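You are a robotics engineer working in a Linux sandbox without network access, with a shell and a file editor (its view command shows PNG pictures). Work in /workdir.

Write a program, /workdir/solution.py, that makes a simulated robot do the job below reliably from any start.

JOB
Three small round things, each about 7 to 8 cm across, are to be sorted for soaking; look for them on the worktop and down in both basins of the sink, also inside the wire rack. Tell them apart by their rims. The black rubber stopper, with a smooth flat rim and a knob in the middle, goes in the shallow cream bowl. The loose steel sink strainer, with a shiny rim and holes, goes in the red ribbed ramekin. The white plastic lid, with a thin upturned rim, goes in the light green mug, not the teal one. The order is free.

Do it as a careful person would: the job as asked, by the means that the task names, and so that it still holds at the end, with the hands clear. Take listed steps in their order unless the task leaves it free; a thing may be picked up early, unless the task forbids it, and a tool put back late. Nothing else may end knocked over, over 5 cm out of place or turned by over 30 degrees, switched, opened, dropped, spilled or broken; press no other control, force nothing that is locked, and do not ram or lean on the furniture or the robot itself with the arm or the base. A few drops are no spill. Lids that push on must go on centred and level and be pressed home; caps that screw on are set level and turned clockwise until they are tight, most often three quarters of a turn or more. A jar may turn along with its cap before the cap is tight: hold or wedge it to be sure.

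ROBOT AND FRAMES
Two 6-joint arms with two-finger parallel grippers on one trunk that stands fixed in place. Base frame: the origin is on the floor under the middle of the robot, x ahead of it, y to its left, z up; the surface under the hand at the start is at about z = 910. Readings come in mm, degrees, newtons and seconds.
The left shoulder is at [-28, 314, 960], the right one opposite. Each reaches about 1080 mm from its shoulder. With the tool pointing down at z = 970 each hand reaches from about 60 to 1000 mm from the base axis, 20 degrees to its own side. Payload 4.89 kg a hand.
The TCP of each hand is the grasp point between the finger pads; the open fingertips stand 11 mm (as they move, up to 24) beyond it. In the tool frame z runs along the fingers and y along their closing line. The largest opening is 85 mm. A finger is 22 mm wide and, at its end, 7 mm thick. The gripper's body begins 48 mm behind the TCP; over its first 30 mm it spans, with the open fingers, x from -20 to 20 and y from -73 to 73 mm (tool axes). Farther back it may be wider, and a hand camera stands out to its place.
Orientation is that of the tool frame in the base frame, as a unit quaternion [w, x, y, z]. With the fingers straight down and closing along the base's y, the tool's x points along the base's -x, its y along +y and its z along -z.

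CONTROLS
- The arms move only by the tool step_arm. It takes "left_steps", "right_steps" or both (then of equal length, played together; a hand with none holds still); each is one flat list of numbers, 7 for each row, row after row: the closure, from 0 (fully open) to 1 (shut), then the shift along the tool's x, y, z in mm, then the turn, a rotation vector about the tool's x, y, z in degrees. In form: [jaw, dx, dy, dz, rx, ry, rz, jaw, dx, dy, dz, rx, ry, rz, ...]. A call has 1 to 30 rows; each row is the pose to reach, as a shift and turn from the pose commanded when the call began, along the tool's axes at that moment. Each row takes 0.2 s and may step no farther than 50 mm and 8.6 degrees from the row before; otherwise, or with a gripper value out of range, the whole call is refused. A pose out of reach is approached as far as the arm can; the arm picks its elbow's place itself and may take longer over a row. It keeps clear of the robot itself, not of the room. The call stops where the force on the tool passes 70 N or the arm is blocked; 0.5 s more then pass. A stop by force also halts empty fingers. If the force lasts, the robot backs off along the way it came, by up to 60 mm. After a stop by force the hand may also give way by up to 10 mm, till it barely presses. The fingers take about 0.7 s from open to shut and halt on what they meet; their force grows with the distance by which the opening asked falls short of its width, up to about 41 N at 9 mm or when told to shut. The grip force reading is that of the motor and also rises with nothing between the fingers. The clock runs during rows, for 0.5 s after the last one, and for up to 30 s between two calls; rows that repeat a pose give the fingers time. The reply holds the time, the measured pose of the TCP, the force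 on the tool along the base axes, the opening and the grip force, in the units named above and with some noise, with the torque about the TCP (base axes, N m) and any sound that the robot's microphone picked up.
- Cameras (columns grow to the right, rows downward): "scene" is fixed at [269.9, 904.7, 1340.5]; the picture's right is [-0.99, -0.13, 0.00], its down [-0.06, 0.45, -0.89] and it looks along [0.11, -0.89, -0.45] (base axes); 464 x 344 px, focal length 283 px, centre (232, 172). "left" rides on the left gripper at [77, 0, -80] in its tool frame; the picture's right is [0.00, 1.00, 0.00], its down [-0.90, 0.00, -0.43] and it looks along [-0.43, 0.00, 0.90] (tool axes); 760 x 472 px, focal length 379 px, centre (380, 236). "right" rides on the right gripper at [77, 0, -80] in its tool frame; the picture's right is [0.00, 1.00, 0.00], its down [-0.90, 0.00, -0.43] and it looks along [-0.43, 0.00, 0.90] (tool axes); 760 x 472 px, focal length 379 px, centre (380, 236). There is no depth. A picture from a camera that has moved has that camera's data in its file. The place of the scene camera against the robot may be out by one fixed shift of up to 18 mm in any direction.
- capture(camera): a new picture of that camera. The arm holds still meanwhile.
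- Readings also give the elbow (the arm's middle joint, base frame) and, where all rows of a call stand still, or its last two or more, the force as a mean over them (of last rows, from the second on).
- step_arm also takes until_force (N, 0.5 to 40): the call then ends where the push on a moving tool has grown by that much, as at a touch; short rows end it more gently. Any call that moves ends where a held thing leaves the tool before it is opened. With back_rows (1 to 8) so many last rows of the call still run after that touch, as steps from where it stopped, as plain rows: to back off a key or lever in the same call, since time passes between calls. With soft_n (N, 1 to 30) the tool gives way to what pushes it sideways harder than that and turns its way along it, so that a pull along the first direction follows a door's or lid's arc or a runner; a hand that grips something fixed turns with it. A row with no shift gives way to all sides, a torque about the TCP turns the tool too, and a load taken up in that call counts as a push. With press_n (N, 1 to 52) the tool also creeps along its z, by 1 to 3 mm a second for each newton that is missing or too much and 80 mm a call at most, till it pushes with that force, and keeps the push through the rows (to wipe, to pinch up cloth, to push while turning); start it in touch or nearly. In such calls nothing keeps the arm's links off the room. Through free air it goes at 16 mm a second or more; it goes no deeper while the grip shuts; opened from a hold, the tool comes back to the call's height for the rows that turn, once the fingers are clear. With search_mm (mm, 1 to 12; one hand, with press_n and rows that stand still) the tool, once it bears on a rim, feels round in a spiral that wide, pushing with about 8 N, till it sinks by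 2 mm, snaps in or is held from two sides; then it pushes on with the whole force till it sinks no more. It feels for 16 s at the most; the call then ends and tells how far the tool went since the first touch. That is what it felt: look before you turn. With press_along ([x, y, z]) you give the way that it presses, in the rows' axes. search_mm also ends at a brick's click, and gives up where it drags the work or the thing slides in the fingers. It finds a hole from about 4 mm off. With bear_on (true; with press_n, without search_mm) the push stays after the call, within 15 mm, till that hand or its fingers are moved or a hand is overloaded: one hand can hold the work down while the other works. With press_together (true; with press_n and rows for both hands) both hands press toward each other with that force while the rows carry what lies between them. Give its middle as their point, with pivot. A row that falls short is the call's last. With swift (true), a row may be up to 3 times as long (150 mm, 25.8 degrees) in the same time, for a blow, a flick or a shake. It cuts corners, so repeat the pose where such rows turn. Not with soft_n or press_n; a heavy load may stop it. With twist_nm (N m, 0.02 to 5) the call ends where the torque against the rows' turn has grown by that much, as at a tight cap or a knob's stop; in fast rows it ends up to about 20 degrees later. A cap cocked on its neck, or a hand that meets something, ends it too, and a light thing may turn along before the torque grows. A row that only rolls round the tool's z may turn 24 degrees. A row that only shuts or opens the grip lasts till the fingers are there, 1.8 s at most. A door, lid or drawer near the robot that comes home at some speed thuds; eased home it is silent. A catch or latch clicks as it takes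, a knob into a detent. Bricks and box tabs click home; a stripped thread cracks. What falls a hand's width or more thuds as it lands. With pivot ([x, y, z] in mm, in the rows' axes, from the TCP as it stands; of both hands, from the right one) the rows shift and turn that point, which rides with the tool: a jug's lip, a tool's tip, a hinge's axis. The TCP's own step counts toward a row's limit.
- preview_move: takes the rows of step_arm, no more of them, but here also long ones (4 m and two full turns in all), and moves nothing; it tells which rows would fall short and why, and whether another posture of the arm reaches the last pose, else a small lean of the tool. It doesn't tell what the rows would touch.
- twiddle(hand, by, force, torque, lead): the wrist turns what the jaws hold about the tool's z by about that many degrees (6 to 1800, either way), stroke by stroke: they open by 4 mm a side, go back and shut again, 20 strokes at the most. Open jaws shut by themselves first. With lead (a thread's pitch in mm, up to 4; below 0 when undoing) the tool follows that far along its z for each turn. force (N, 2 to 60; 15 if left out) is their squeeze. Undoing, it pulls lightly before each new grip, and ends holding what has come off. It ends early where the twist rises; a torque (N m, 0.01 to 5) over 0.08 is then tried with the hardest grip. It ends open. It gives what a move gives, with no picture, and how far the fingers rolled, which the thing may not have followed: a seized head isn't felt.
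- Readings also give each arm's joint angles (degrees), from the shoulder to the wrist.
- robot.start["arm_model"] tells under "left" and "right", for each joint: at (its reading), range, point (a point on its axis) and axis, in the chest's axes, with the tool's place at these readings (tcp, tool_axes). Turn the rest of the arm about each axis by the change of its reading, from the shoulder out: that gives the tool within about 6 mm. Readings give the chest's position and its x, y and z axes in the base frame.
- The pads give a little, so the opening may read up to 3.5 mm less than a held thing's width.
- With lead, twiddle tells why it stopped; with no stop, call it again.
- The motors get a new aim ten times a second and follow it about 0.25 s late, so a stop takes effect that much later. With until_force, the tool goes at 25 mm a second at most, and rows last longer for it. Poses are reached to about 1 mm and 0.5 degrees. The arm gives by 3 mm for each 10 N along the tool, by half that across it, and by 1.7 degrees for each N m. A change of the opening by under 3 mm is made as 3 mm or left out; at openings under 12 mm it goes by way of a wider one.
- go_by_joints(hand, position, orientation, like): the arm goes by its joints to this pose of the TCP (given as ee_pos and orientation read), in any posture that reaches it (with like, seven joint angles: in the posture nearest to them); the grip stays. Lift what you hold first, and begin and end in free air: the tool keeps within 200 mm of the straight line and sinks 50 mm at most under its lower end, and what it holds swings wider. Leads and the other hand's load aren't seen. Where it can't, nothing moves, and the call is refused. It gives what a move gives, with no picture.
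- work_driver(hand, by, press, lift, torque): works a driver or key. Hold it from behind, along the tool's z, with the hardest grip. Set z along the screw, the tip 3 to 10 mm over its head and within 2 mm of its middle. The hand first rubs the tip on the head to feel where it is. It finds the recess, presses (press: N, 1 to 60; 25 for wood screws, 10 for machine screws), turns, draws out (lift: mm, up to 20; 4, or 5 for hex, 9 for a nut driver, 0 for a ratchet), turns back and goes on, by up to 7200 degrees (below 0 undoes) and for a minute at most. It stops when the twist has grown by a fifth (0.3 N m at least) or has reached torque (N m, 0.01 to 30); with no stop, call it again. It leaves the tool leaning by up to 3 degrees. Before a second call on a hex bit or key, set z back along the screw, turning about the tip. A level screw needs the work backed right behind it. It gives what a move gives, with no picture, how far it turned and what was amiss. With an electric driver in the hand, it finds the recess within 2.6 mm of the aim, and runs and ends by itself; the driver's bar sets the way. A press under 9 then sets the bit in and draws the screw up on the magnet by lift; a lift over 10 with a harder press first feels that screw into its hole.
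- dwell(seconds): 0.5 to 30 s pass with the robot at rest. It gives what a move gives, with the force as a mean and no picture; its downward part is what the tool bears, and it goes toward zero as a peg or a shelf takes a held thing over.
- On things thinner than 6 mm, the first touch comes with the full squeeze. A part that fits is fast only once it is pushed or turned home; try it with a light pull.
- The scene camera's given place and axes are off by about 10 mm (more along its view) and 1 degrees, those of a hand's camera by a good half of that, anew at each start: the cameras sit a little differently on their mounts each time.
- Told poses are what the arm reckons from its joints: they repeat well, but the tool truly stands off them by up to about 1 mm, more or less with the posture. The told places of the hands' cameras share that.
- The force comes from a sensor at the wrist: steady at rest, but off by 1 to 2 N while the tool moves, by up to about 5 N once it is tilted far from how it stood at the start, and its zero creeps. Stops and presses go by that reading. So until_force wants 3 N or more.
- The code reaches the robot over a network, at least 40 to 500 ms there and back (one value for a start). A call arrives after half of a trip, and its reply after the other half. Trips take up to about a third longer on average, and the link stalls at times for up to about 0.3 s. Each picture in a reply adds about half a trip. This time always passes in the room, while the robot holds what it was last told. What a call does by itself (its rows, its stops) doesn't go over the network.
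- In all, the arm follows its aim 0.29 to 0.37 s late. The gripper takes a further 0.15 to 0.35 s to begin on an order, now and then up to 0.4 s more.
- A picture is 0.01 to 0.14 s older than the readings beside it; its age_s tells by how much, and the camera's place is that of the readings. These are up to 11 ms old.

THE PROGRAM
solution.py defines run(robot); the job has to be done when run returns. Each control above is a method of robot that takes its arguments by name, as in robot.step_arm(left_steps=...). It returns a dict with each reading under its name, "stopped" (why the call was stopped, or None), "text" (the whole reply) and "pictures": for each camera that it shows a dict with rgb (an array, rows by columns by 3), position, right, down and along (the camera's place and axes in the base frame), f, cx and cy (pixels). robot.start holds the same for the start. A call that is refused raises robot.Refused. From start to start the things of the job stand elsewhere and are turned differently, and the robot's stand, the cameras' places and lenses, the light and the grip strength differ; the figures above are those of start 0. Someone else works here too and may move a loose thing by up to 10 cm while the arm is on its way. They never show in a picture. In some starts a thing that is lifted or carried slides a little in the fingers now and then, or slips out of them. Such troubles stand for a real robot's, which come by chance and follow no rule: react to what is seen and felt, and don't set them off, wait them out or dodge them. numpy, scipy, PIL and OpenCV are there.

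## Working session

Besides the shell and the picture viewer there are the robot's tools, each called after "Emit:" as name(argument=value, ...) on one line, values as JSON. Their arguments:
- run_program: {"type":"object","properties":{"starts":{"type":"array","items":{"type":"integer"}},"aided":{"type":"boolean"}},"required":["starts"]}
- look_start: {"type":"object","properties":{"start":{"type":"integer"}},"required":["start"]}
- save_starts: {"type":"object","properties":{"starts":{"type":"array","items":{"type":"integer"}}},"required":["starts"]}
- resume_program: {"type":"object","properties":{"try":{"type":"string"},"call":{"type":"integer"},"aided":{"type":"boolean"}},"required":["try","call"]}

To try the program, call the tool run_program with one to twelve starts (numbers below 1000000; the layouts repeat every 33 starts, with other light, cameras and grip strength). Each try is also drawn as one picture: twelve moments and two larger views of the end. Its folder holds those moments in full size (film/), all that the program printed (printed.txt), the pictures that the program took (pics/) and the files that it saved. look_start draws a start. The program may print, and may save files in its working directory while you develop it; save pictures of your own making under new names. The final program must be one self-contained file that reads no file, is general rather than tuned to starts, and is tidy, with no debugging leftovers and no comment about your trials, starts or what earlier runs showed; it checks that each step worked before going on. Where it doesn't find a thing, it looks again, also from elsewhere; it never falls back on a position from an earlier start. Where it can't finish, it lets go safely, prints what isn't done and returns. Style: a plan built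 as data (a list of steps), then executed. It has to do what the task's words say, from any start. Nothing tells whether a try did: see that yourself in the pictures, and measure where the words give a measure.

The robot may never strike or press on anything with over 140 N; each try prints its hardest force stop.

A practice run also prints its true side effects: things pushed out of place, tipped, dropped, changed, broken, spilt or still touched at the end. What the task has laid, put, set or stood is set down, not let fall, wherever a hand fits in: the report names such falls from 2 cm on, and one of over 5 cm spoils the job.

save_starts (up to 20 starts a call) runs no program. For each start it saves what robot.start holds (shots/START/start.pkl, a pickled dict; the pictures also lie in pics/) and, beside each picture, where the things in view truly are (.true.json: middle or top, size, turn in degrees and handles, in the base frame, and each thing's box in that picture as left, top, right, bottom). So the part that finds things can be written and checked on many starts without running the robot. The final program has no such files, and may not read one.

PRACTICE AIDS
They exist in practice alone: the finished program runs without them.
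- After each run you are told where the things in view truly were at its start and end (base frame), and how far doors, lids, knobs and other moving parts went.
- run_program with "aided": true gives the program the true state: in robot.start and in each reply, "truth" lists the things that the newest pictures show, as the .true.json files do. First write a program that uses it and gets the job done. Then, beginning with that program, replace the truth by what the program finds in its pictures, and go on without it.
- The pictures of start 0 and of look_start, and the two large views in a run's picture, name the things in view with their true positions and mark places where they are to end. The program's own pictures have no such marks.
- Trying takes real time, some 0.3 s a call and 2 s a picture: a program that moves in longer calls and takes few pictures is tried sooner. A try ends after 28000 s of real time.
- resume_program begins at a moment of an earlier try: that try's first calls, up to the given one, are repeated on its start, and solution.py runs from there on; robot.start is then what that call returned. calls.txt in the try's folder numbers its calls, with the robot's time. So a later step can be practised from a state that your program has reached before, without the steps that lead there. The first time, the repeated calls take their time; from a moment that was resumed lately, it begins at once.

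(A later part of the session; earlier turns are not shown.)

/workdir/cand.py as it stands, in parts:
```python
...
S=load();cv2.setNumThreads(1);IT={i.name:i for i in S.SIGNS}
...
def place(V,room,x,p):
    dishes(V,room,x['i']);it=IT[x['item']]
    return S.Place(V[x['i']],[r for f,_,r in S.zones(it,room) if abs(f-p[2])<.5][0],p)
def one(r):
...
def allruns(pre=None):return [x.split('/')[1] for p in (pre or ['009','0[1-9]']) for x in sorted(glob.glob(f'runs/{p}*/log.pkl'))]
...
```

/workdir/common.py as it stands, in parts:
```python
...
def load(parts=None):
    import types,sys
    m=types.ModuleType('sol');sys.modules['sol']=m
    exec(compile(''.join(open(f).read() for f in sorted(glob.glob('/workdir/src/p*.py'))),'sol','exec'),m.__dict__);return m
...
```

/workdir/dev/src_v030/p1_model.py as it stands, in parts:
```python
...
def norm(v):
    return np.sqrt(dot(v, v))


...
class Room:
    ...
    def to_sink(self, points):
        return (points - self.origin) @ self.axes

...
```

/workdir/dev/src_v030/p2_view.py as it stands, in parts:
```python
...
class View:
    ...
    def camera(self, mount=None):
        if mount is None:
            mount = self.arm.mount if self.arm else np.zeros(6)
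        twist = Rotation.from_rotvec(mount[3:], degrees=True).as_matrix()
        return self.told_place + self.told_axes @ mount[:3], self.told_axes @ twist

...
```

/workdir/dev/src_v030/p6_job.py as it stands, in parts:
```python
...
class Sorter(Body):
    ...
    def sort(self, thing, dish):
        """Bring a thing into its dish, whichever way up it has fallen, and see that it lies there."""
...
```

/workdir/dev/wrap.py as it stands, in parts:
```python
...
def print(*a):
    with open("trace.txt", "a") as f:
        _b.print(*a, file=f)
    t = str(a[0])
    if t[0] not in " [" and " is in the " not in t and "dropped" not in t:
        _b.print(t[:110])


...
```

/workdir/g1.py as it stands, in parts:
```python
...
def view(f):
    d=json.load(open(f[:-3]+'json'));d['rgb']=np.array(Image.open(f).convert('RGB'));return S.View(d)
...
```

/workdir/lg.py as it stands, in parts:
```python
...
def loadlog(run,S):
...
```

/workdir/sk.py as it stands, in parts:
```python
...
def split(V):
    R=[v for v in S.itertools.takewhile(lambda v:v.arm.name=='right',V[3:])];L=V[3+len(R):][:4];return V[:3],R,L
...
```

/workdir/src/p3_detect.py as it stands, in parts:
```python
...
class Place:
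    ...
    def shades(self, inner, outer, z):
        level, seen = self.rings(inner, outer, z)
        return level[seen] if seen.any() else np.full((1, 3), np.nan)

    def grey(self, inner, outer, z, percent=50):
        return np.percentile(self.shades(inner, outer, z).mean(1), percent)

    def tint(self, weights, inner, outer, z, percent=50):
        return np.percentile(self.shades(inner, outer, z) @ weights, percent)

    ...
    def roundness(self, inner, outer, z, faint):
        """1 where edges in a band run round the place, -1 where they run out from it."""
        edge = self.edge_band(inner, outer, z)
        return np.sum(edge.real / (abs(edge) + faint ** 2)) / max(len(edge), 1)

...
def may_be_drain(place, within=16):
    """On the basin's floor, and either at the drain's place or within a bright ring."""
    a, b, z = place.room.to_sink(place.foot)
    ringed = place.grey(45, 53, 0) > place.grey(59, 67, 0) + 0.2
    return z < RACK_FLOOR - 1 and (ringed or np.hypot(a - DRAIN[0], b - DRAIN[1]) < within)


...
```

View /workdir/v/a.png

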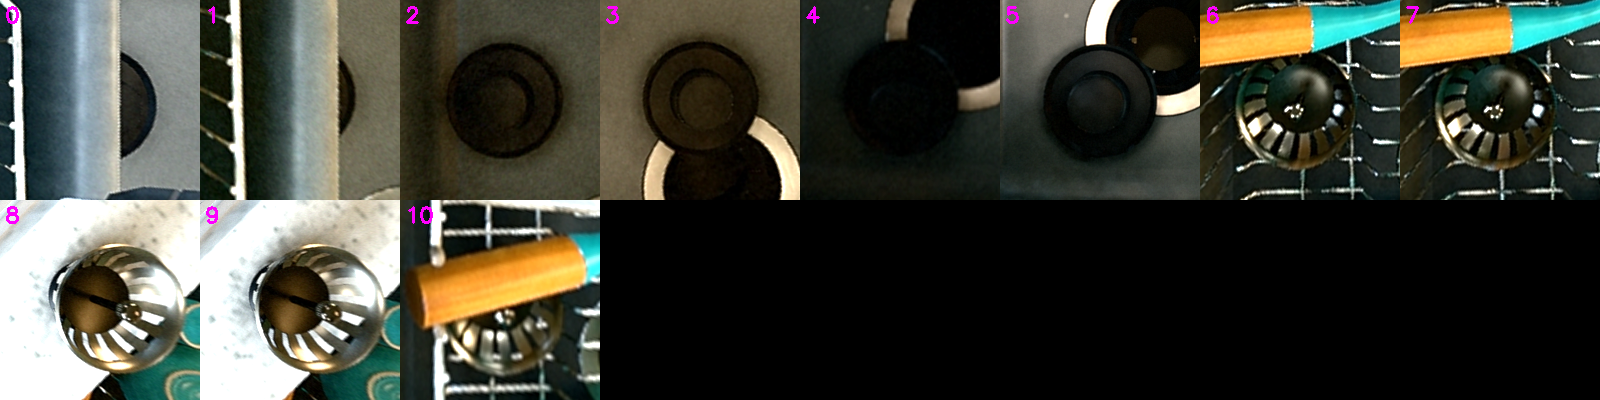

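```bash
cd /workdir && cat > stf.py <<'EOF'
from cand import *
def feats(r):
    V,room,A,D=loadlog(r,S);o=[]
    for x in one(r):
        if x['item']!='sink stopper':continue
        for (s,p),l in zip(x['C'],x['lab']):
            if l==1 or s>.27:
                P=place(V,room,x,p);g=P.grey(22,38,6)
                if l!=1 and not g<-1:continue
                o.append(dict(l=l,run=r,i=x['i'],p=p,t=x['t'],loc=room.to_sink(p),dist=S.norm(p-P.view.camera()[0]),vis=x['vis'],s=s,kind=x['kind'],g=g,d=g-P.grey(45,53,0),green=P.tint(S.GREEN,28,38,6),
                  c=np.median(P.shades(0,36,6),0),sh=max(P.grey(24,36,6,85),P.grey(0,5,26,75))-g,knob=P.roundness(18,20,24,.02),drain=S.may_be_drain(P)))
    return o
if __name__=='__main__':
    t=time.time();O=sum(Pool(2).map(feats,allruns(),1),[]);pickle.dump(O,open('stf.pkl','wb'));print(len(O),time.time()-t)
EOF
cat > stg.py <<'EOF'
import pickle,numpy as np
O=pickle.load(open('stf.pkl','rb'))
ramp=lambda v,a,b:np.clip((v-a)/(b-a),0,1)
A=lambda k:np.array([o[k] for o in O])
l,s,g,d,green,c,sh,knob,drain,vis,dist,run,kind=map(A,'l s g d green c sh knob drain vis dist run kind'.split())
np.set_printoptions(precision=2,suppress=True,linewidth=200)
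dup=np.array([o['t'] is not None and np.linalg.norm(o['p']-o['t'])<40 for o in O])
T=(l==1)&(vis>.9)&(dist<560)&(s>.5);Fa=(l==0)&~dup;col=np.ptp(c,axis=1);cy=c[:,1]-c[:,0];warm=c[:,0]-c[:,2]
for n,x in dict(s=s,g=g,d=d,green=green,col=col,cy=cy,warm=warm,sh=sh,knob=knob).items():print(n,np.nanpercentile(x[T],[0,1,5,50,95,99,100]))
base=s*ramp(g,-1,-1.4)*ramp(d,-.1,-.35)*ramp(sh,1.1,.75)*np.where(drain,ramp(knob,.38,.5),.6+.4*ramp(knob,.05,.3))
def rep(name,sc):
    sc=np.nan_to_num(sc);sv=np.isin(kind,['calibrate','survey']);F=np.flatnonzero(Fa);F=F[np.argsort(-sc[F])][:4]
    best=sorted((round(float(max(sc[(run==r)&(l==1)&sv],default=0)),2),str(r)) for r in set(run))
    print(name,'true<.42',(sc[T]<.42).sum(),'of',T.sum(),'false top',np.sort(sc[Fa])[::-1][[0,1,2,5,10,30]],best[:6])
    for i in F:print('    ',O[i]['run'],O[i]['i'],O[i]['loc'].astype(int),f'{sc[i]:.2f} rim {s[i]:.2f} g {g[i]:.2f} green {green[i]:.2f} cy {cy[i]:.2f} warm {warm[i]:.2f}')
rep('now',base*ramp(green,.27,.18)*ramp(col,.7,.45))
rep('nocol',base*ramp(green,.27,.18))
rep('cy',base*ramp(green,.32,.22)*ramp(cy,.55,.35))
EOF
python3 stf.py && python3 stg.py
```

```text
7013 106.1898763179779
s [0.52 0.53 0.61 0.84 0.93 0.95 0.97]
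g [-3.23 -3.13 -3.05 -2.4  -1.83 -1.66 -1.36]
d [-2.1  -2.02 -1.94 -1.27 -0.85 -0.63 -0.47]
green [-0.04 -0.02  0.    0.09  0.18  0.25  0.28]
col [0.02 0.05 0.07 0.22 0.45 0.55 0.62]
cy [-0.16 -0.13 -0.09  0.1   0.32  0.4   0.48]
warm [-0.6  -0.54 -0.42 -0.1   0.39  0.53  0.62]
sh [0.14 0.16 0.21 0.39 0.69 0.88 1.42]
knob [-0.1  -0.02  0.28  0.6   0.74  0.79  0.84]
now true<.42 31 of 452 false top [0.33 0.3  0.29 0.26 0.25 0.21] [(0.23, '039_start6085'), (0.44, '039_start6133'), (0.47, '027_start3003'), (0.49, '013_start30'), (0.49, '018_start24'), (0.49, '039_start6084')]
     013_start26 10 [315 138 638] 0.33 rim 0.37 g -3.02 green 0.03 cy 0.00 warm 0.06
     014_start22 10 [340 137 638] 0.30 rim 0.30 g -1.70 green 0.07 cy -0.00 warm 0.11
     039_start6085 10 [315 137 638] 0.29 rim 0.32 g -2.63 green 0.02 cy -0.01 warm -0.05
     027_start4001 15 [ 125 -166  655] 0.28 rim 0.31 g -1.59 green 0.07 cy 0.01 warm 0.15
nocol true<.42 26 of 452 false top [0.65 0.63 0.63 0.62 0.62 0.59] [(0.44, '039_start6133'), (0.47, '027_start3003'), (0.58, '013_start21'), (0.61, '012_start18'), (0.63, '011_start5'), (0.64, '027_start4004')]
     013_start24 4 [  -6 -972  910] 0.65 rim 0.65 g -1.67 green -0.90 cy -1.81 warm 1.88
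     014_start10 4 [  36 -758  910] 0.63 rim 0.63 g -1.47 green -0.63 cy -1.56 warm 1.95
     015_start10 4 [  36 -758  910] 0.63 rim 0.63 g -1.47 green -0.65 cy -1.58 warm 1.98
     010_start14 4 [ -68 -725  910] 0.63 rim 0.63 g -1.71 green -0.67 cy -1.70 warm 2.09
cy true<.42 22 of 452 false top [0.65 0.63 0.63 0.62 0.62 0.59] [(0.44, '039_start6133'), (0.47, '027_start3003'), (0.55, '018_start24'), (0.58, '013_start21'), (0.61, '012_start18'), (0.61, '013_start30')]
     013_start24 4 [  -6 -972  910] 0.65 rim 0.65 g -1.67 green -0.90 cy -1.81 warm 1.88
     014_start10 4 [  36 -758  910] 0.63 rim 0.63 g -1.47 green -0.63 cy -1.56 warm 1.95
     015_start10 4 [  36 -758  910] 0.63 rim 0.63 g -1.47 green -0.65 cy -1.58 warm 1.98
     010_start14 4 [ -68 -725  910] 0.63 rim 0.63 g -1.71 green -0.67 cy -1.70 warm 2.09
```

```bash
cd /workdir && wc -l src/*.py && cat src/p3*.py && cat stg.py
```

```text
  495 src/p1_model.py
  196 src/p2_view.py
  325 src/p3_detect.py
  184 src/p4_grip.py
   95 src/p5_body.py
  340 src/p6_job.py
 1635 total
# ---------------------------------------------------------------- finding round things

RED, YELLOW, GREEN = (1, -1.6, 0.6), (0, 1, -1), (-0.5, 1, -0.5)


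def ramp(value, low, high):
    return np.clip((value - low) / (high - low), 0, 1)


def in_sight(room, view, local):
    """Which points, in the sink's frame, are near enough and not hidden by the worktop or a dish."""
    eye, top = room.to_sink(view.camera()[0]), local[..., 2].max()
    seen = norm(local - eye) < 750

    def crossing(z):
        return local + (z - local[..., 2:]) / (eye[2] - local[..., 2:]) * (eye - local)

    for z in (WORKTOP, WORKTOP_UNDERSIDE):
        if top < WORKTOP_UNDERSIDE and eye[2] > z:
            a, b, _ = np.moveaxis(crossing(z), -1, 0)
            seen &= (a > 0) & (a < SINK_LENGTH) & (abs(b) < SINK_HALF_WIDTH)
    for dish, foot in room.places.items():
        mouth = room.to_sink(foot) + dish.height * UP
        if isinstance(dish, Dish) and WORKTOP <= top < mouth[2] - 8:
            seen &= norm(crossing(mouth[2]) - mouth) > dish.radius + 4
    return seen


def levels(view, room, local):
    """The log of the colours at a grid of points, with the worktop's as zero; and which are seen."""
    colour, seen = view.sample(room.to_base(local))
    return np.log((colour + 8) / (view.arm.white + 8)), seen & in_sight(room, view, local)


def edges(level):
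    """The strength and twice the direction of the edge at each cell, as one complex number."""
    down, across = np.gradient(blur(level, 0.8), axis=(0, 1))
    return (dot(down, down) - dot(across, across) + 2j * dot(down, across)) / 3


class Place:
    """What a view shows in level rings round a place where a round thing may stand."""

    def __init__(self, view, room, foot):
        self.view, self.room, self.foot = view, room, foot

    def rings(self, inner, outer, z, count=96):
        radii = np.arange(inner, outer + 0.5)[:, None, None]
        return levels(self.view, self.room, self.room.to_sink(self.foot) + radii * circle(1, count) + z * UP)

    def shades(self, inner, outer, z):
        level, seen = self.rings(inner, outer, z)
        return level[seen] if seen.any() else np.full((1, 3), np.nan)

    def grey(self, inner, outer, z, percent=50):
        return np.percentile(self.shades(inner, outer, z).mean(1), percent)

    def tint(self, weights, inner, outer, z, percent=50):
        return np.percentile(self.shades(inner, outer, z) @ weights, percent)

    def colourful(self, inner, outer, z):
        return np.ptp(np.median(self.shades(inner, outer, z), 0))

    def edge_band(self, inner, outer, z):
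        level, seen = self.rings(inner - 2, outer + 2, z, int(np.pi * (inner + outer)))
        return edges(level)[2:-2][seen[2:-2]]

    def roundness(self, inner, outer, z, faint):
        """1 where edges in a band run round the place, -1 where they run out from it."""
        edge = self.edge_band(inner, outer, z)
        return np.sum(edge.real / (abs(edge) + faint ** 2)) / max(len(edge), 1)

    def roughness(self, inner, outer, z, percent):
        return np.percentile(np.sqrt(abs(np.append(self.edge_band(inner, outer, z), 0))), percent)

    def speckles(self, radius, z):
        """How strong the fine detail within a disc is."""
        grid = level_grid((-radius - 7, radius + 8), (-radius - 7, radius + 8), z, 1)
        level, seen = levels(self.view, self.room, self.room.to_sink(self.foot) + grid)
        light, disc = np.exp(level.mean(-1)), seen & (norm(grid[..., :2]) <= radius)
        return np.median(abs(blur(light, 0.8) - blur(light, 2.5))[disc]) if disc.any() else np.nan

    def spokes(self, count, inner, outer, z):
        """How much of the shading round a band repeats so many times."""
        level, seen = self.rings(inner, outer, z, 8 * count)
        grey = level.mean(-1)
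        detail = np.clip(grey - ndimage.uniform_filter1d(grey, 8, mode="wrap"), -0.2, 0.2) * seen
        waves = (detail * np.exp(0.25j * np.pi * np.arange(8 * count))).reshape(len(grey), 8, -1)
        return abs(waves.sum((0, 2))).sum() / (abs(detail).sum() + 0.01 * seen.size)


def is_lid(place):
    """A white disc without speckles; a shadow may cross it, dim it or tint it."""
    grey = place.grey(0, 24, 7)
    contrast = grey - place.grey(36, 46, 0)
    white = ramp(grey + contrast, -1.0, -0.6) * ramp(contrast, -0.07, 0)
    return white * ramp(place.speckles(21, 7), 0.01, 0.005) * ramp(place.colourful(0, 24, 7), 0.56, 0.4)


def may_be_drain(place, within=16):
    """On the basin's floor, and either at the drain's place or within a bright ring."""
    a, b, z = place.room.to_sink(place.foot)
    ringed = place.grey(45, 53, 0) > place.grey(59, 67, 0) + 0.2
    return z < RACK_FLOOR - 1 and (ringed or np.hypot(a - DRAIN[0], b - DRAIN[1]) < within)


def is_stopper(place):
    """A black disc with a smooth rim and nothing shiny; only its knob tells it from the drain."""
    grey, round_about = place.grey(22, 38, 6), place.grey(45, 53, 0)
    black = ramp(grey, -1.0, -1.4) * ramp(grey - round_about, -0.1, -0.35)
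    black *= ramp(place.tint(GREEN, 28, 38, 6), 0.27, 0.18) * ramp(place.colourful(0, 36, 6), 0.7, 0.45)
    matt = ramp(max(place.grey(24, 36, 6, 85), place.grey(0, 5, 26, 75)) - grey, 1.1, 0.75)
    knob = place.roundness(18, 20, 24, 0.02)
    return black * matt * (ramp(knob, 0.38, 0.5) if may_be_drain(place) else 0.6 + 0.4 * ramp(knob, 0.05, 0.3))


def is_upturned_stopper(place):
    """A plain dark disc."""
    grey = place.grey(10, 37, 24)
    dark = ramp(grey, -0.7, -1.1) * ramp(grey - place.grey(45, 53, 24), -0.1, -0.35)
    plain = ramp(place.roughness(6, 35, 24, 95) * np.exp(grey), 0.025, 0.014)
    return dark * plain * ramp(place.colourful(0, 36, 24), 0.7, 0.45) * (not may_be_drain(place, 35))


def is_strainer(place):
    """A ring of slots round a dark floor with a shiny pin."""
    slots = ramp(max(place.spokes(16, 26, 31, 9), place.spokes(16, 29, 34, 13)), 0.24, 0.4)
    pin = ramp(place.grey(0, 5, 28, 75) - place.grey(9, 17, 8, 70), 0.3, 0.8)
    return slots * pin * ramp(place.tint(RED, 20, 38, 15, 75), 0.6, 0.3)


def is_bowl(place):
    """Cream right up to its rim."""
    cream = ramp(place.tint(YELLOW, 55, 82, 42) - place.tint(YELLOW, 94, 104, 42, 30), 0.03, 0.08)
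    return cream * ramp(place.grey(55, 82, 42, 25), -1.2, -0.8)


def is_ramekin(place):
    """Red at its rim and not within."""
    rim, within = place.tint(RED, 42, 47, 45, 92), place.tint(RED, 30, 38, 45, 90)
    return ramp(rim, 0.15, 0.35) * ramp(within, 0.65, 0.4)


def is_mug(place):
    """Green inside; in teal, blue is as strong as green."""
    green = min(place.tint((-1, 1, 0), 32, 40, 89, 25), 2 * place.tint(YELLOW, 32, 40, 89, 25))
    return ramp(green, 0.05, 0.25)


@dataclass(frozen=True)
class Sign:
    """How an item is known: by a round rim, and by a test of what lies within it."""
    radius: float
    rise: float
    faint: float       # edges weaker than this hardly count
    test: object
    least: float       # the score that it takes to be sure


SIGNS = {LID: Sign(31, 7, 0.008, is_lid, 0.45), STOPPER: Sign(41, 6, 0.02, is_stopper, 0.42),
         STRAINER: Sign(40, 23, 0.03, is_strainer, 0.33), BOWL: Sign(88, 42, 0.008, is_bowl, 0.35),
         RAMEKIN: Sign(44, 45, 0.02, is_ramekin, 0.3), MUG: Sign(41.5, 89, 0.015, is_mug, 0.36),
         UPTURNED_STOPPER: Sign(40.5, 23, 0.02, is_upturned_stopper, 0.42)}
ZONES = {WORKTOP: ((WORKTOP_FRONT, 600), (-1250, 700)),
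         BASIN_FLOOR: ((40, SINK_LENGTH - 40), (40, SINK_HALF_WIDTH - 40)),
         RACK_FLOOR: ((40, SINK_LENGTH - 40), (40 - SINK_HALF_WIDTH, -40))}
# The dishes out of which the fingers can take a thing.
OPEN_DISHES = {LID: [BOWL], STOPPER: [BOWL], STRAINER: [BOWL, RAMEKIN]}


def visible_part(view, room, floor, a_range, b_range):
    """The ranges cut down to what the view shows of a floor; None if it shows none of it."""
    local = level_grid(a_range, b_range, floor + 20, 10)
    if not local.size:
        return None
    seen = view.sample(room.to_base(local))[1] & in_sight(room, view, local)
    places = local[seen & ((worktop_inset(local) > 0) == (floor >= WORKTOP))]
    return [(column.min() - 10, column.max() + 10) for column in places.T[:2]] if len(places) else None


def rims(sign, view, room, floor, a_range, b_range, count=12):
    """The places on a floor that best show a rim of the sign's size, each with its score."""
    pad = int(sign.radius) + 3
    local = level_grid(*np.add([a_range, b_range], [-pad, pad]), floor + sign.rise, 1)
    level, seen = levels(view, room, local)
    edge = edges(level)
    edge *= seen / (abs(edge) / 2 + blur(abs(edge), 3) + sign.faint ** 2)
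    offset = np.add.outer(np.arange(-pad, pad + 1), 1j * np.arange(-pad, pad + 1))
    ring = ramp(abs(abs(offset) - sign.radius), 2, 1)
    ring = ring / ring.sum() * np.exp(2j * np.angle(offset))
    fit = slide(edge.real, ring.real) + slide(edge.imag, ring.imag)
    fit = (fit / np.sqrt(np.maximum(slide(seen, abs(ring)), 0.4)))[pad:-pad, pad:-pad]
    for _ in range(count):
        score, cell = fit.max(), peak(fit)
        if score < 0.15:
            return
        foot = np.array([a_range[0] + cell[0], b_range[0] + cell[1], floor])
        cv2.circle(fit, (round(cell[1]), round(cell[0])), 12, 0, -1)
        if (worktop_inset(foot) > 0) == (floor >= WORKTOP):
            yield score, room.to_base(foot)


def zones(item, room):
    """Where an item may stand: floors with their ranges, and the room that may hide it there."""
    for floor, ranges in ZONES.items():
        if isinstance(item, Thing) or floor == WORKTOP:
            yield floor, ranges, room.without(item)
    for dish in OPEN_DISHES.get(item, []):
        if dish in room.places:
            play = dish.radius - item.radius + 5
            ranges = [(middle - play, middle + play) for middle in room.to_sink(room.places[dish])[:2]]
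            yield WORKTOP + dish.seat_z, ranges, room.without(dish)


def detect(item, view, whole_room, near=None, within=0):
    """The best score for the item in a view, and its foot.

    With near, only places round it count, and that place itself is believed more readily.
    """
    best = 0.0, None
    for floor, ranges, room in zones(item, whole_room):
        if near is not None:
            ranges = [(max(low, middle - within), min(high, middle + within))
                      for (low, high), middle in zip(ranges, room.to_sink(near))]
        ranges = visible_part(view, room, floor, *ranges)
        for score, foot in rims(SIGNS[item], view, room, floor, *ranges) if ranges else []:
            if near is not None and norm(foot - near) < 10:
                score *= 1.7
            if score > best[0] and not room.kept_out(foot + 10 * UP):
                score *= np.nan_to_num(SIGNS[item].test(Place(view, room, foot)))
                best = max(best, (score, foot), key=lambda found: found[0])
    return best


def is_turned_over(item, view, room):
    """Whether a close view of a thing looks much more like its other side."""
    if item not in TURNED_OVER:
        return False
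    own, other = (detect(form, view, room, room.places[item], 15)[0] for form in (item, TURNED_OVER[item]))
    return other > max(1.6 * own, 0.8)


def spot_handle(view, room):
    """The direction of the mug's green handle in a view from above; None unless it is clear."""
    foot, ways = room.places[MUG], circle(1, 120)
    loop = circle(22, 16)[[-2, -1, 0, 1, 2, 3], None] + [55, 50, 0]    # outward and upward
    offsets = loop[..., :1] * ways + loop[..., 1:2] * UP
    level, seen = levels(view, room.without(MUG), room.to_sink(foot + offsets))
    rays = view.camera()[0] - foot - offsets
    low, high = (offsets + rays * (z - offsets[..., 2:]) / rays[..., 2:] - z * UP for z in (0, MUG.height))
    seen &= capsule_distance(np.zeros(3), low, high, MUG.radius + 3) > 0    # not in line with the mug itself
    green = ramp(np.median(seen * (level @ GREEN), 0), 0.2, 0.3)
    way = green @ ways
    return way / norm(way) if norm(way) > max(0.9 * green.sum(), 0.5) else None


def worktop_colour(views, room):
    local = level_grid((WORKTOP_FRONT + 15, 400), (-1000, -400), WORKTOP, 5)
    samples = [view.sample(room.to_base(local)) for view in views]
    return np.median(np.vstack([colour[seen] for colour, seen in samples]), 0)


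def is_bare(spot, views):
    """Whether the views that show a spot on the worktop show nothing but worktop round it."""
    grid = level_grid((-60, 61), (-60, 61), 0, 2)
    disc, plain = norm(grid) < 52, []
    for view in views:
        colour, seen = view.sample(spot + grid)
        if seen[disc].all():
            plain.append(np.ptp(np.log(blur(colour, 3)[disc] + 8), axis=0).max() < 0.22)
    return bool(plain) and np.mean(plain) > 0.5


# The least contrast of a thing in its dish, over the middle of the floor or along one streak
# (as when it stands on edge). The lid is pale on a dark floor, the others are dark.
CONTRASTS = {LID: (0.8, 1.45), STOPPER: (-1.5, -1.5), UPTURNED_STOPPER: (-1.5, -1.5), STRAINER: (-1.1, -1.1)}


def inside_contrast(thing, dish, view, room):
    """How clearly a dish's floor shows the thing's shade; 1 or more is a yes."""
    middle, reach = room.to_sink(room.places[dish]), dish.radius - 6
    grid = level_grid((-reach, reach), (-reach, reach), 15, 1)
    level, seen = levels(view, room.without(dish), middle + grid)
    eye, out = room.to_sink(view.camera()[0]) - middle, norm(grid[..., :2])
    mouth = grid + (eye - grid) * (dish.height - 15) / (eye[2] - 15)
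    seen &= (norm(mouth[..., :2]) < reach) & (out < reach)
    if not seen[out < 24].any():
        return 0.0
    for_patch, for_streak = np.abs(CONTRASTS[thing])
    shade = blur(level.mean(-1), 1.5) * np.sign(CONTRASTS[thing][0])
    shade -= np.percentile(shade[seen], 4)
    floor = np.where(seen & (out < reach - 6), shade, 0).astype(np.float32)
    ends = np.rint(20 + circle(19, 24)[:, :2]).astype(int).tolist()
    lines = [cv2.line(np.zeros((41, 41), np.uint8), ends[i], ends[i + 12], 1) for i in range(12)]
    streak = max(cv2.erode(floor, line, borderValue=0).max() for line in lines)
    return max(np.percentile(shade[seen & (out < 24)], 30) / for_patch, streak / for_streak)


def carve_rack(views, room, skip):
    """A distance grid of the rack's load: cells that look coloured or bright from all sides."""
    local = Room.GRID_CORNER + Room.CELL * np.moveaxis(np.indices(Room.GRID_SHAPE), 0, -1)
    local = local.reshape(Room.GRID_SHAPE[0], -1, 3)
    tallest = RACK_TOP + np.clip(80 + 0.75 * outside_rack(local), 5, 80)    # tall things lean on the rim
    solid = (local[..., 2] < tallest) & (room.furniture_distance(room.to_base(local)) > 8)
    for foot in skip:
        solid &= norm(local[..., :2] - room.to_sink(foot)[:2]) > 46
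    floor = level_grid((60, 400), (-330, -50), RACK_FLOOR, 4)
    for view in views:
        colour, seen = view.sample(room.to_base(floor))
        if np.mean(seen & in_sight(room, view, floor)) < 0.6:
            continue
        grey = colour[seen & (colour.max(-1) < np.percentile(colour[seen].max(-1), 60))].mean(0)
        level = np.log((blur(view.rgb.astype(np.float32), 1) + 12) / (grey + 12))
        full = (np.ptp(level, axis=-1) > 0.5) | (level.min(-1) > 1.0)
        full = ndimage.binary_opening(ndimage.binary_closing(full), iterations=2)
        empty = (~full & (view.unhidden() > 0)).astype(np.uint8)
        empty[:4] = empty[-4:] = empty[:, :4] = empty[:, -4:] = 0
        pixels = view.project(room.to_base(local)).astype(np.float32)
        looked_through = cv2.remap(empty, pixels, None, cv2.INTER_NEAREST) > 0
        solid &= ~(looked_through & in_sight(room, view, local))
    solid = ndimage.binary_opening(solid.reshape(Room.GRID_SHAPE))
    outside, inside = ndimage.distance_transform_edt(~solid), ndimage.distance_transform_edt(solid)
    return Room.CELL * np.where(solid, 0.5 - inside, outside - 0.5)


import pickle,numpy as np
O=pickle.load(open('stf.pkl','rb'))
ramp=lambda v,a,b:np.clip((v-a)/(b-a),0,1)
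A=lambda k:np.array([o[k] for o in O])
l,s,g,d,green,c,sh,knob,drain,vis,dist,run,kind=map(A,'l s g d green c sh knob drain vis dist run kind'.split())
np.set_printoptions(precision=2,suppress=True,linewidth=200)
dup=np.array([o['t'] is not None and np.linalg.norm(o['p']-o['t'])<40 for o in O])
T=(l==1)&(vis>.9)&(dist<560)&(s>.5);Fa=(l==0)&~dup;col=np.ptp(c,axis=1);cy=c[:,1]-c[:,0];warm=c[:,0]-c[:,2]
for n,x in dict(s=s,g=g,d=d,green=green,col=col,cy=cy,warm=warm,sh=sh,knob=knob).items():print(n,np.nanpercentile(x[T],[0,1,5,50,95,99,100]))
base=s*ramp(g,-1,-1.4)*ramp(d,-.1,-.35)*ramp(sh,1.1,.75)*np.where(drain,ramp(knob,.38,.5),.6+.4*ramp(knob,.05,.3))
def rep(name,sc):
    sc=np.nan_to_num(sc);sv=np.isin(kind,['calibrate','survey']);F=np.flatnonzero(Fa);F=F[np.argsort(-sc[F])][:4]
    best=sorted((round(float(max(sc[(run==r)&(l==1)&sv],default=0)),2),str(r)) for r in set(run))
    print(name,'true<.42',(sc[T]<.42).sum(),'of',T.sum(),'false top',np.sort(sc[Fa])[::-1][[0,1,2,5,10,30]],best[:6])
    for i in F:print('    ',O[i]['run'],O[i]['i'],O[i]['loc'].astype(int),f'{sc[i]:.2f} rim {s[i]:.2f} g {g[i]:.2f} green {green[i]:.2f} cy {cy[i]:.2f} warm {warm[i]:.2f}')
rep('now',base*ramp(green,.27,.18)*ramp(col,.7,.45))
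rep('nocol',base*ramp(green,.27,.18))
rep('cy',base*ramp(green,.32,.22)*ramp(cy,.55,.35))
```

```bash
cd /workdir && cat >> stg.py <<'E'

rep('new',base*ramp(green,.32,.22)*ramp(col,1.1,.8))
rep('new2',base*ramp(green,.27,.18)*ramp(col,1.1,.8))
rep('new3',base*ramp(green,.30,.21)*ramp(col,1.0,.7))
E
python3 stg.py; cat src/p6*.py
```

```text
s [0.52 0.53 0.61 0.84 0.93 0.95 0.97]
g [-3.23 -3.13 -3.05 -2.4  -1.83 -1.66 -1.36]
d [-2.1  -2.02 -1.94 -1.27 -0.85 -0.63 -0.47]
green [-0.04 -0.02  0.    0.09  0.18  0.25  0.28]
col [0.02 0.05 0.07 0.22 0.45 0.55 0.62]
cy [-0.16 -0.13 -0.09  0.1   0.32  0.4   0.48]
warm [-0.6  -0.54 -0.42 -0.1   0.39  0.53  0.62]
sh [0.14 0.16 0.21 0.39 0.69 0.88 1.42]
knob [-0.1  -0.02  0.28  0.6   0.74  0.79  0.84]
now true<.42 31 of 452 false top [0.33 0.3  0.29 0.26 0.25 0.21] [(0.23, '039_start6085'), (0.44, '039_start6133'), (0.47, '027_start3003'), (0.49, '013_start30'), (0.49, '018_start24'), (0.49, '039_start6084')]
     013_start26 10 [315 138 638] 0.33 rim 0.37 g -3.02 green 0.03 cy 0.00 warm 0.06
     014_start22 10 [340 137 638] 0.30 rim 0.30 g -1.70 green 0.07 cy -0.00 warm 0.11
     039_start6085 10 [315 137 638] 0.29 rim 0.32 g -2.63 green 0.02 cy -0.01 warm -0.05
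     027_start4001 15 [ 125 -166  655] 0.28 rim 0.31 g -1.59 green 0.07 cy 0.01 warm 0.15
nocol true<.42 26 of 452 false top [0.65 0.63 0.63 0.62 0.62 0.59] [(0.44, '039_start6133'), (0.47, '027_start3003'), (0.58, '013_start21'), (0.61, '012_start18'), (0.63, '011_start5'), (0.64, '027_start4004')]
     013_start24 4 [  -6 -972  910] 0.65 rim 0.65 g -1.67 green -0.90 cy -1.81 warm 1.88
     014_start10 4 [  36 -758  910] 0.63 rim 0.63 g -1.47 green -0.63 cy -1.56 warm 1.95
     015_start10 4 [  36 -758  910] 0.63 rim 0.63 g -1.47 green -0.65 cy -1.58 warm 1.98
     010_start14 4 [ -68 -725  910] 0.63 rim 0.63 g -1.71 green -0.67 cy -1.70 warm 2.09
cy true<.42 22 of 452 false top [0.65 0.63 0.63 0.62 0.62 0.59] [(0.44, '039_start6133'), (0.47, '027_start3003'), (0.55, '018_start24'), (0.58, '013_start21'), (0.61, '012_start18'), (0.61, '013_start30')]
     013_start24 4 [  -6 -972  910] 0.65 rim 0.65 g -1.67 green -0.90 cy -1.81 warm 1.88
     014_start10 4 [  36 -758  910] 0.63 rim 0.63 g -1.47 green -0.63 cy -1.56 warm 1.95
     015_start10 4 [  36 -758  910] 0.63 rim 0.63 g -1.47 green -0.65 cy -1.58 warm 1.98
     010_start14 4 [ -68 -725  910] 0.63 rim 0.63 g -1.71 green -0.67 cy -1.70 warm 2.09
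new true<.42 20 of 452 false top [0.33 0.3  0.29 0.27 0.26 0.23] [(0.44, '039_start6133'), (0.47, '027_start3003'), (0.58, '013_start21'), (0.61, '012_start18'), (0.63, '011_start5'), (0.64, '027_start4004')]
     013_start26 10 [315 138 638] 0.33 rim 0.37 g -3.02 green 0.03 cy 0.00 warm 0.06
     014_start22 10 [340 137 638] 0.30 rim 0.30 g -1.70 green 0.07 cy -0.00 warm 0.11
     039_start6085 10 [315 137 638] 0.29 rim 0.32 g -2.63 green 0.02 cy -0.01 warm -0.05
     027_start4001 15 [ 125 -166  655] 0.28 rim 0.31 g -1.59 green 0.07 cy 0.01 warm 0.15
new2 true<.42 26 of 452 false top [0.33 0.3  0.29 0.27 0.25 0.22] [(0.44, '039_start6133'), (0.47, '027_start3003'), (0.58, '013_start21'), (0.61, '012_start18'), (0.63, '011_start5'), (0.64, '027_start4004')]
     013_start26 10 [315 138 638] 0.33 rim 0.37 g -3.02 green 0.03 cy 0.00 warm 0.06
     014_start22 10 [340 137 638] 0.30 rim 0.30 g -1.70 green 0.07 cy -0.00 warm 0.11
     039_start6085 10 [315 137 638] 0.29 rim 0.32 g -2.63 green 0.02 cy -0.01 warm -0.05
     027_start4001 15 [ 125 -166  655] 0.28 rim 0.31 g -1.59 green 0.07 cy 0.01 warm 0.15
new3 true<.42 21 of 452 false top [0.33 0.3  0.29 0.27 0.25 0.23] [(0.44, '039_start6133'), (0.47, '027_start3003'), (0.58, '013_start21'), (0.61, '012_start18'), (0.63, '011_start5'), (0.64, '027_start4004')]
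     013_start26 10 [315 138 638] 0.33 rim 0.37 g -3.02 green 0.03 cy 0.00 warm 0.06
     014_start22 10 [340 137 638] 0.30 rim 0.30 g -1.70 green 0.07 cy -0.00 warm 0.11
     039_start6085 10 [315 137 638] 0.29 rim 0.32 g -2.63 green 0.02 cy -0.01 warm -0.05
     027_start4001 15 [ 125 -166  655] 0.28 rim 0.31 g -1.59 green 0.07 cy 0.01 warm 0.15
# ---------------------------------------------------------------- the job

class Sorter(Body):
    """Carries out the steps of the plan."""

    def __init__(self, robot):
        super().__init__(robot)
        self.survey_views = []
        self.last_seen = {}     # thing or dish -> where it was before it went missing
        self.hints = []         # (score, thing or dish, foot) of what looked somewhat like it
        self.sorted = {}        # thing -> the dish in which it has been seen

    # -- getting to know the room

    def find_sink(self):
        """Place the sink roughly from the first pictures."""
        pictures = self.robot.start["pictures"]
        self.room.set_sink(spot_sink([View(pictures[name], self.arms.get(name)) for name in pictures]))

    def take_views(self, arm, sights):
        for target, distance, slant, spin in sights:
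            try:
                yield self.look_at(arm, self.room.to_base(target), distance, slant, spin)
            except NoWay as trouble:
                print(trouble)

    def calibrate(self, hand, sights):
        """Find how a hand's camera sits on its mount, and how it shows the worktop's colour."""
        arm, views = self.arms[hand], []
        self.make_way_for(arm)
        for view in self.take_views(arm, sights):
            views.append(view)
            if len(views) >= 4 and fit_mount(arm, views, self.room):
                break
        else:
            print(f"the {hand} camera's views do not agree well")
        if views:
            arm.white = worktop_colour(views, self.room)
        self.survey_views += views

    def place_sink(self, margin):
        """Place the sink anew from all the views so far."""
        self.room.set_sink(fit_sink(self.survey_views, self.room.sink))
        self.room.margin = margin

    def survey(self, hand, sights):
        arm = self.arms[hand]
        self.make_way_for(arm)
        self.survey_views += self.take_views(arm, sights)

    def map_room(self, items):
        """Note where the survey shows the things and dishes, and what else fills the rack."""
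        for item in items:
            self.spot(item, self.survey_views)
        in_rack = [foot for foot in self.room.places.values() if foot[2] == RACK_FLOOR]
        self.room.rack_load = carve_rack(self.survey_views, self.room, in_rack)

    def spot(self, item, views, near=None, within=0):
        """Note the item's place if one of the views shows it."""
        score, foot = max((detect(item, view, self.room, near, within) for view in views),
                          key=lambda found: found[0], default=(0, None))
        if score >= SIGNS[item].least:
            self.room.places[item] = foot
        elif score >= 0.5 * SIGNS[item].least:
            self.hints.append((score, item, foot))
        return score >= SIGNS[item].least

    def arms_by_nearness(self, point):
        return sorted(self.arms.values(), key=lambda arm: norm(arm.base - point))

    def look_for(self, item, sights, rank=0):
        """Look through the sights with the nearer arm (rank 0) or the other, till the item shows."""
        for sight in sights:
            if isinstance(item, Thing) or sight[0][2] == WORKTOP:
                arm = self.arms_by_nearness(self.room.to_base(sight[0]))[rank]
                self.make_way_for(arm)
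                if self.spot(item, self.take_views(arm, [sight])):
                    return True
        return False

    def sights_round(self, place):
        below = (*self.room.to_sink(place)[:2], self.room.zone_floor(place))
        return [(below, 380, (0, 0), None), (below, 330, (0.2, -0.3), None)]

    def hinted_sights(self, item):
        """Close sights of the places that looked most like the item."""
        for _ in range(3):
            hints = [hint for hint in self.hints if hint[1] is item]
            if hints:
                foot = max(hints, key=lambda hint: hint[0])[2]
                yield (*self.room.to_sink(foot)[:2], self.room.zone_floor(foot)), 210, (0, 0), None
                self.hints = [hint for hint in self.hints if hint[1] is not item or norm(hint[2] - foot) > 30]

    def search(self, item):
        """Look for a thing or dish: round where it last was, then everywhere, with either arm."""
        nearby = self.sights_round(self.last_seen[item]) if item in self.last_seen else []
        middle = (nearby + SEARCH_SIGHTS)[0][0]
        everywhere = sorted(SEARCH_SIGHTS, key=lambda sight: norm(np.subtract(sight[0], middle)))
        for rank, sights in itertools.product((0, 1), (nearby, everywhere[:4], everywhere[4:])):
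            if self.look_for(item, sights, rank) or self.look_for(item, self.hinted_sights(item)):
                return
        raise Hopeless(f"the {item.name} is nowhere to be seen")

    def look_again(self, arm, item, within=125):
        """Measure an item's place anew from where the hand is; tell how far off it was."""
        before, view = self.room.places[item], self.look(arm)
        confirmed = norm(before - self.last_seen.get(item, np.inf * np.ones(3))) < 5    # by another view
        seen = self.spot(item, [view], before, within)
        if is_turned_over(item, view, self.room):
            raise Hopeless(f"the {item.name} has turned over")
        if not (seen or confirmed):
            raise Lost(item, before, "is not where it was")
        return norm(self.room.places[item] - before)

    # -- choosing the way

    def seat_in(self, dish):
        return self.room.places[dish] + dish.seat_z * UP

    def bare_spots(self, thing):
        """Free places on the worktop, the roomiest first."""
        local = level_grid((WORKTOP_FRONT + 60, 340), (-1050, 600), WORKTOP, 30).reshape(-1, 3)
        spots = self.room.to_base(local)
        space = np.minimum(worktop_inset(local), 130)
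        for item, foot in self.room.places.items():
            if item is not thing:
                space = np.minimum(space, norm(spots - foot) - item.radius - item.handle - 25)
        for i in np.argsort(0.05 * norm(spots - self.room.places[thing]) - space):
            if space[i] > thing.radius + 15 and is_bare(spots[i], self.survey_views):
                yield spots[i]

    def choose_leg(self, thing, dish):
        """The arm that takes the thing next, and a spot to leave it on if the dish is too far."""
        room, foot, seat = self.room.without(thing, arms=True), self.room.places[thing], self.seat_in(dish)

        def best_arm(start, end, narrow):
            costs = [plan_grip(arm, room, thing, start, end, narrow).cost for arm in self.arms.values()]
            return min(costs), list(self.arms.values())[int(np.argmin(costs))]

        cost, arm = best_arm(foot, seat, dish.narrow)
        legs, tried = [(cost, arm, None)], []
        for spot in self.bare_spots(thing):
            if len(tried) > 20 or min(leg[0] for leg in legs) < 70 + 8 * len(tried):
                break
            if all(norm(spot - other) > 80 for other in tried + [foot]):
                tried.append(spot)
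                first, arm = best_arm(foot, spot, False)
                if first < np.inf:
                    legs.append((max(first, best_arm(spot, seat, dish.narrow)[0]) + 30, arm, spot))
        cost, arm, spot = min(legs, key=lambda leg: leg[0])
        if cost == np.inf:
            raise Lost(thing, foot, "cannot be reached where it seems to be")
        return arm, spot

    # -- handling

    def take(self, arm, thing, seat, narrow):
        """Grip and lift a thing in a way that lets it be put on the seat."""
        self.set_gap(arm, thing.opening)
        room, axes, shift = self.room.without(thing), None, np.inf
        for _ in range(6):
            reach = plan_grip(arm, room, thing, self.room.places[thing], seat, narrow, axes)
            if reach.cost == np.inf:
                raise Trouble(f"the {arm.name} hand cannot get at the {thing.name}")
            if shift < 3 and np.allclose(axes, reach.axes):
                break
            axes = reach.axes
            self.go_to(arm, reach.tcp + reach.way_out, axes)
            shift = self.look_again(arm, thing)
        else:
            raise Trouble(f"the {thing.name} shows at a new place each time")
        aside = self.room.way_from_under(thing)
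        self.feel_towards(arm, reach.tcp, axes)
        if norm(reach.tcp - arm.tcp) < 12:
            self.set_gap(arm, thing.squeeze)
            if thing.squeeze + 3 < arm.gap < thing.width + 6:
                middle = (self.room.places.pop(thing) + thing.grip_z * UP - arm.tcp) @ arm.axes
                arm.hold = Hold(thing, middle * [1, 0, 1] - thing.grip_z * arm.axes[2], arm.axes.T)
        if not arm.hold:
            arm.misses.append((reach.tcp, axes))
            self.set_gap(arm, thing.opening)
        elif aside.any():
            self.feel_towards(arm, arm.tcp + aside + 3 * UP)
        stopped = self.go_straight(arm, arm.tcp + reach.way_out, None, 12.0)
        if not arm.hold:
            raise Trouble(f"the fingers missed the {thing.name}")
        if stopped:
            raise Trouble(f"the {thing.name} is caught ({stopped})")

    def let_go(self, arm, reach, leeway=28, narrow=False):
        """Lower the held thing to the touch and open the fingers, if the touch comes where it should."""
        thing = arm.hold.thing
        touched = self.feel_towards(arm, reach.tcp - 14 * UP, reach.axes, 3.5)
        if touched and arm.tcp[2] < reach.tcp[2] + leeway:
            if narrow:
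                self.go_straight(arm, np.maximum(arm.tcp + UP, reach.tcp * UP + arm.tcp * (1 - UP)))
            arm.hold = None
            self.set_gap(arm, thing.opening)
        self.go_straight(arm, reach.tcp + reach.way_out, None, 15.0)
        return arm.hold is None

    def put_down(self, arm, spot):
        thing = arm.hold.thing
        reach = plan_release(arm, self.room, spot, False)
        self.go_to(arm, reach.tcp + reach.way_out, reach.axes)
        if not self.let_go(arm, reach):
            raise NoWay(f"something is in the way of the {thing.name}")
        self.room.places[thing] = spot

    def put_in(self, arm, dish):
        """Look at the dish past the held thing until its place is sure, then put the thing in."""
        thing, shift = arm.hold.thing, np.inf
        for _ in range(8):
            reach = plan_release(arm, self.room, self.seat_in(dish), dish.narrow)
            if shift < 3:
                self.go_to(arm, reach.tcp + reach.way_out, reach.axes)
                if self.let_go(arm, reach, dish.leeway, dish.narrow):
                    self.last_seen.pop(thing, None)
                    return
            self.go_to(arm, reach.tcp + reach.way_out - 40 * reach.axes[:, 0], reach.axes)
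            shift = self.look_again(arm, dish)
        raise Trouble(f"the {thing.name} does not settle in the {dish.name}")

    def free_hand(self, arm):
        """Set whatever the hand holds down on the worktop."""
        thing = arm.hold.thing
        self.room.places[thing] = arm.tcp
        spots = list(itertools.islice(self.bare_spots(thing), 60))[::4]
        del self.room.places[thing]
        for spot in spots:
            try:
                return self.put_down(arm, spot)
            except NoWay:
                continue
        raise Trouble(f"there is no place for the {thing.name}")

    def views_into(self, dish):
        """Views of a dish from above, then from other sides; each measures its place anew."""
        for slant in ((0, 0), (0.15, 0.15), (0.15, -0.15)):
            arm = self.arms_by_nearness(self.room.places[dish])[0]
            self.make_way_for(arm)
            view = self.look_at(arm, self.room.places[dish] + dish.height * UP, 270, slant)
            if not self.spot(dish, [view], self.room.places[dish], 125):
                raise Lost(dish, self.room.places[dish], "is not where it was")
            yield view

    def lies_in(self, thing, dish):
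        return any(inside_contrast(thing, dish, view, self.room) >= 1 for view in self.views_into(dish))

    def mind_handle(self, thing):
        """If the thing lies close beside the mug, see on which side the handle is."""
        places, self.room.handle_way = self.room.places, None
        if MUG in places and norm(places[MUG] - places[thing]) < MUG.radius + MUG.handle + thing.radius + 15:
            ways = (spot_handle(view, self.room) for view in self.views_into(MUG))
            self.room.handle_way = next((way for way in ways if way is not None), None)

    def sort(self, thing, dish):
        """Bring a thing into its dish, whichever way up it has fallen, and see that it lies there."""
        forms = [thing, TURNED_OVER[thing], thing] if thing in TURNED_OVER else [thing]
        for form, following in zip(forms, forms[1:] + [None]):
            try:
                self.persist(form, dish)
                self.last_seen.pop(thing, None)
                self.sorted[thing] = dish
                return
            except Hopeless as trouble:
                place = self.room.places.pop(form, self.last_seen.get(form))
                if following is None or place is None or isinstance(trouble, Blocked):
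                    raise
                print(trouble)
                self.last_seen[following] = place

    def persist(self, thing, dish):
        """Try again and again, whatever happens on the way."""
        for _ in range(ATTEMPTS):
            try:
                if self.advance(thing, dish):
                    return
            except Lost as lost:
                print(lost)
                self.room.places.pop(lost.item, None)
                self.last_seen[lost.item] = lost.place
            except Hopeless:
                raise
            except Trouble as trouble:
                print(trouble)
        raise Hopeless(f"the {thing.name} would not go in")

    def advance(self, thing, dish):
        """Take the thing one leg further from whatever state it is in; True once it is in."""
        carrier = next((arm for arm in self.arms.values() if arm.hold), None)
        if dish not in self.room.places:
            self.search(dish)
            if carrier and carrier.hold.thing is thing:
                self.make_way_for(carrier)
                self.put_in(carrier, dish)
        if carrier and carrier.hold:
            self.free_hand(carrier)
        if thing not in self.room.places:
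            astray = thing in self.last_seen
            if not (astray and self.look_for(thing, self.sights_round(self.last_seen[thing]))):
                if self.lies_in(thing, dish):
                    return True
                self.last_seen.setdefault(thing, self.room.places[dish])
                self.search(thing)
        self.mind_handle(thing)
        arm, spot = self.choose_leg(thing, dish)
        self.make_way_for(arm)
        if spot is None:
            self.take(arm, thing, self.seat_in(dish), dish.narrow)
            self.put_in(arm, dish)
        else:
            self.take(arm, thing, spot, False)
            self.put_down(arm, spot)
        return False

    def review(self):
        """Look into every dish once more, and put right what is no longer so."""
        for thing, dish in list(self.sorted.items()):
            del self.sorted[thing]
            self.sort(thing, dish)

    def clear_hands(self):
        for arm in self.arms.values():
            if arm.hold:
                self.free_hand(arm)
            self.park(arm)


def run(robot):
    sorter = Sorter(robot)
    for step, arguments in PLAN:
        try:
            getattr(sorter, step)(**arguments)
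        except (Trouble, robot.Refused) as trouble:
            print(f"{step}: {trouble}")
    for step, arguments in PLAN:
        if step == "sort":
            done = "is in" if arguments["thing"] in sorter.sorted else "is NOT in"
            print(f"the {arguments['thing'].name} {done} the {arguments['dish'].name}")
```

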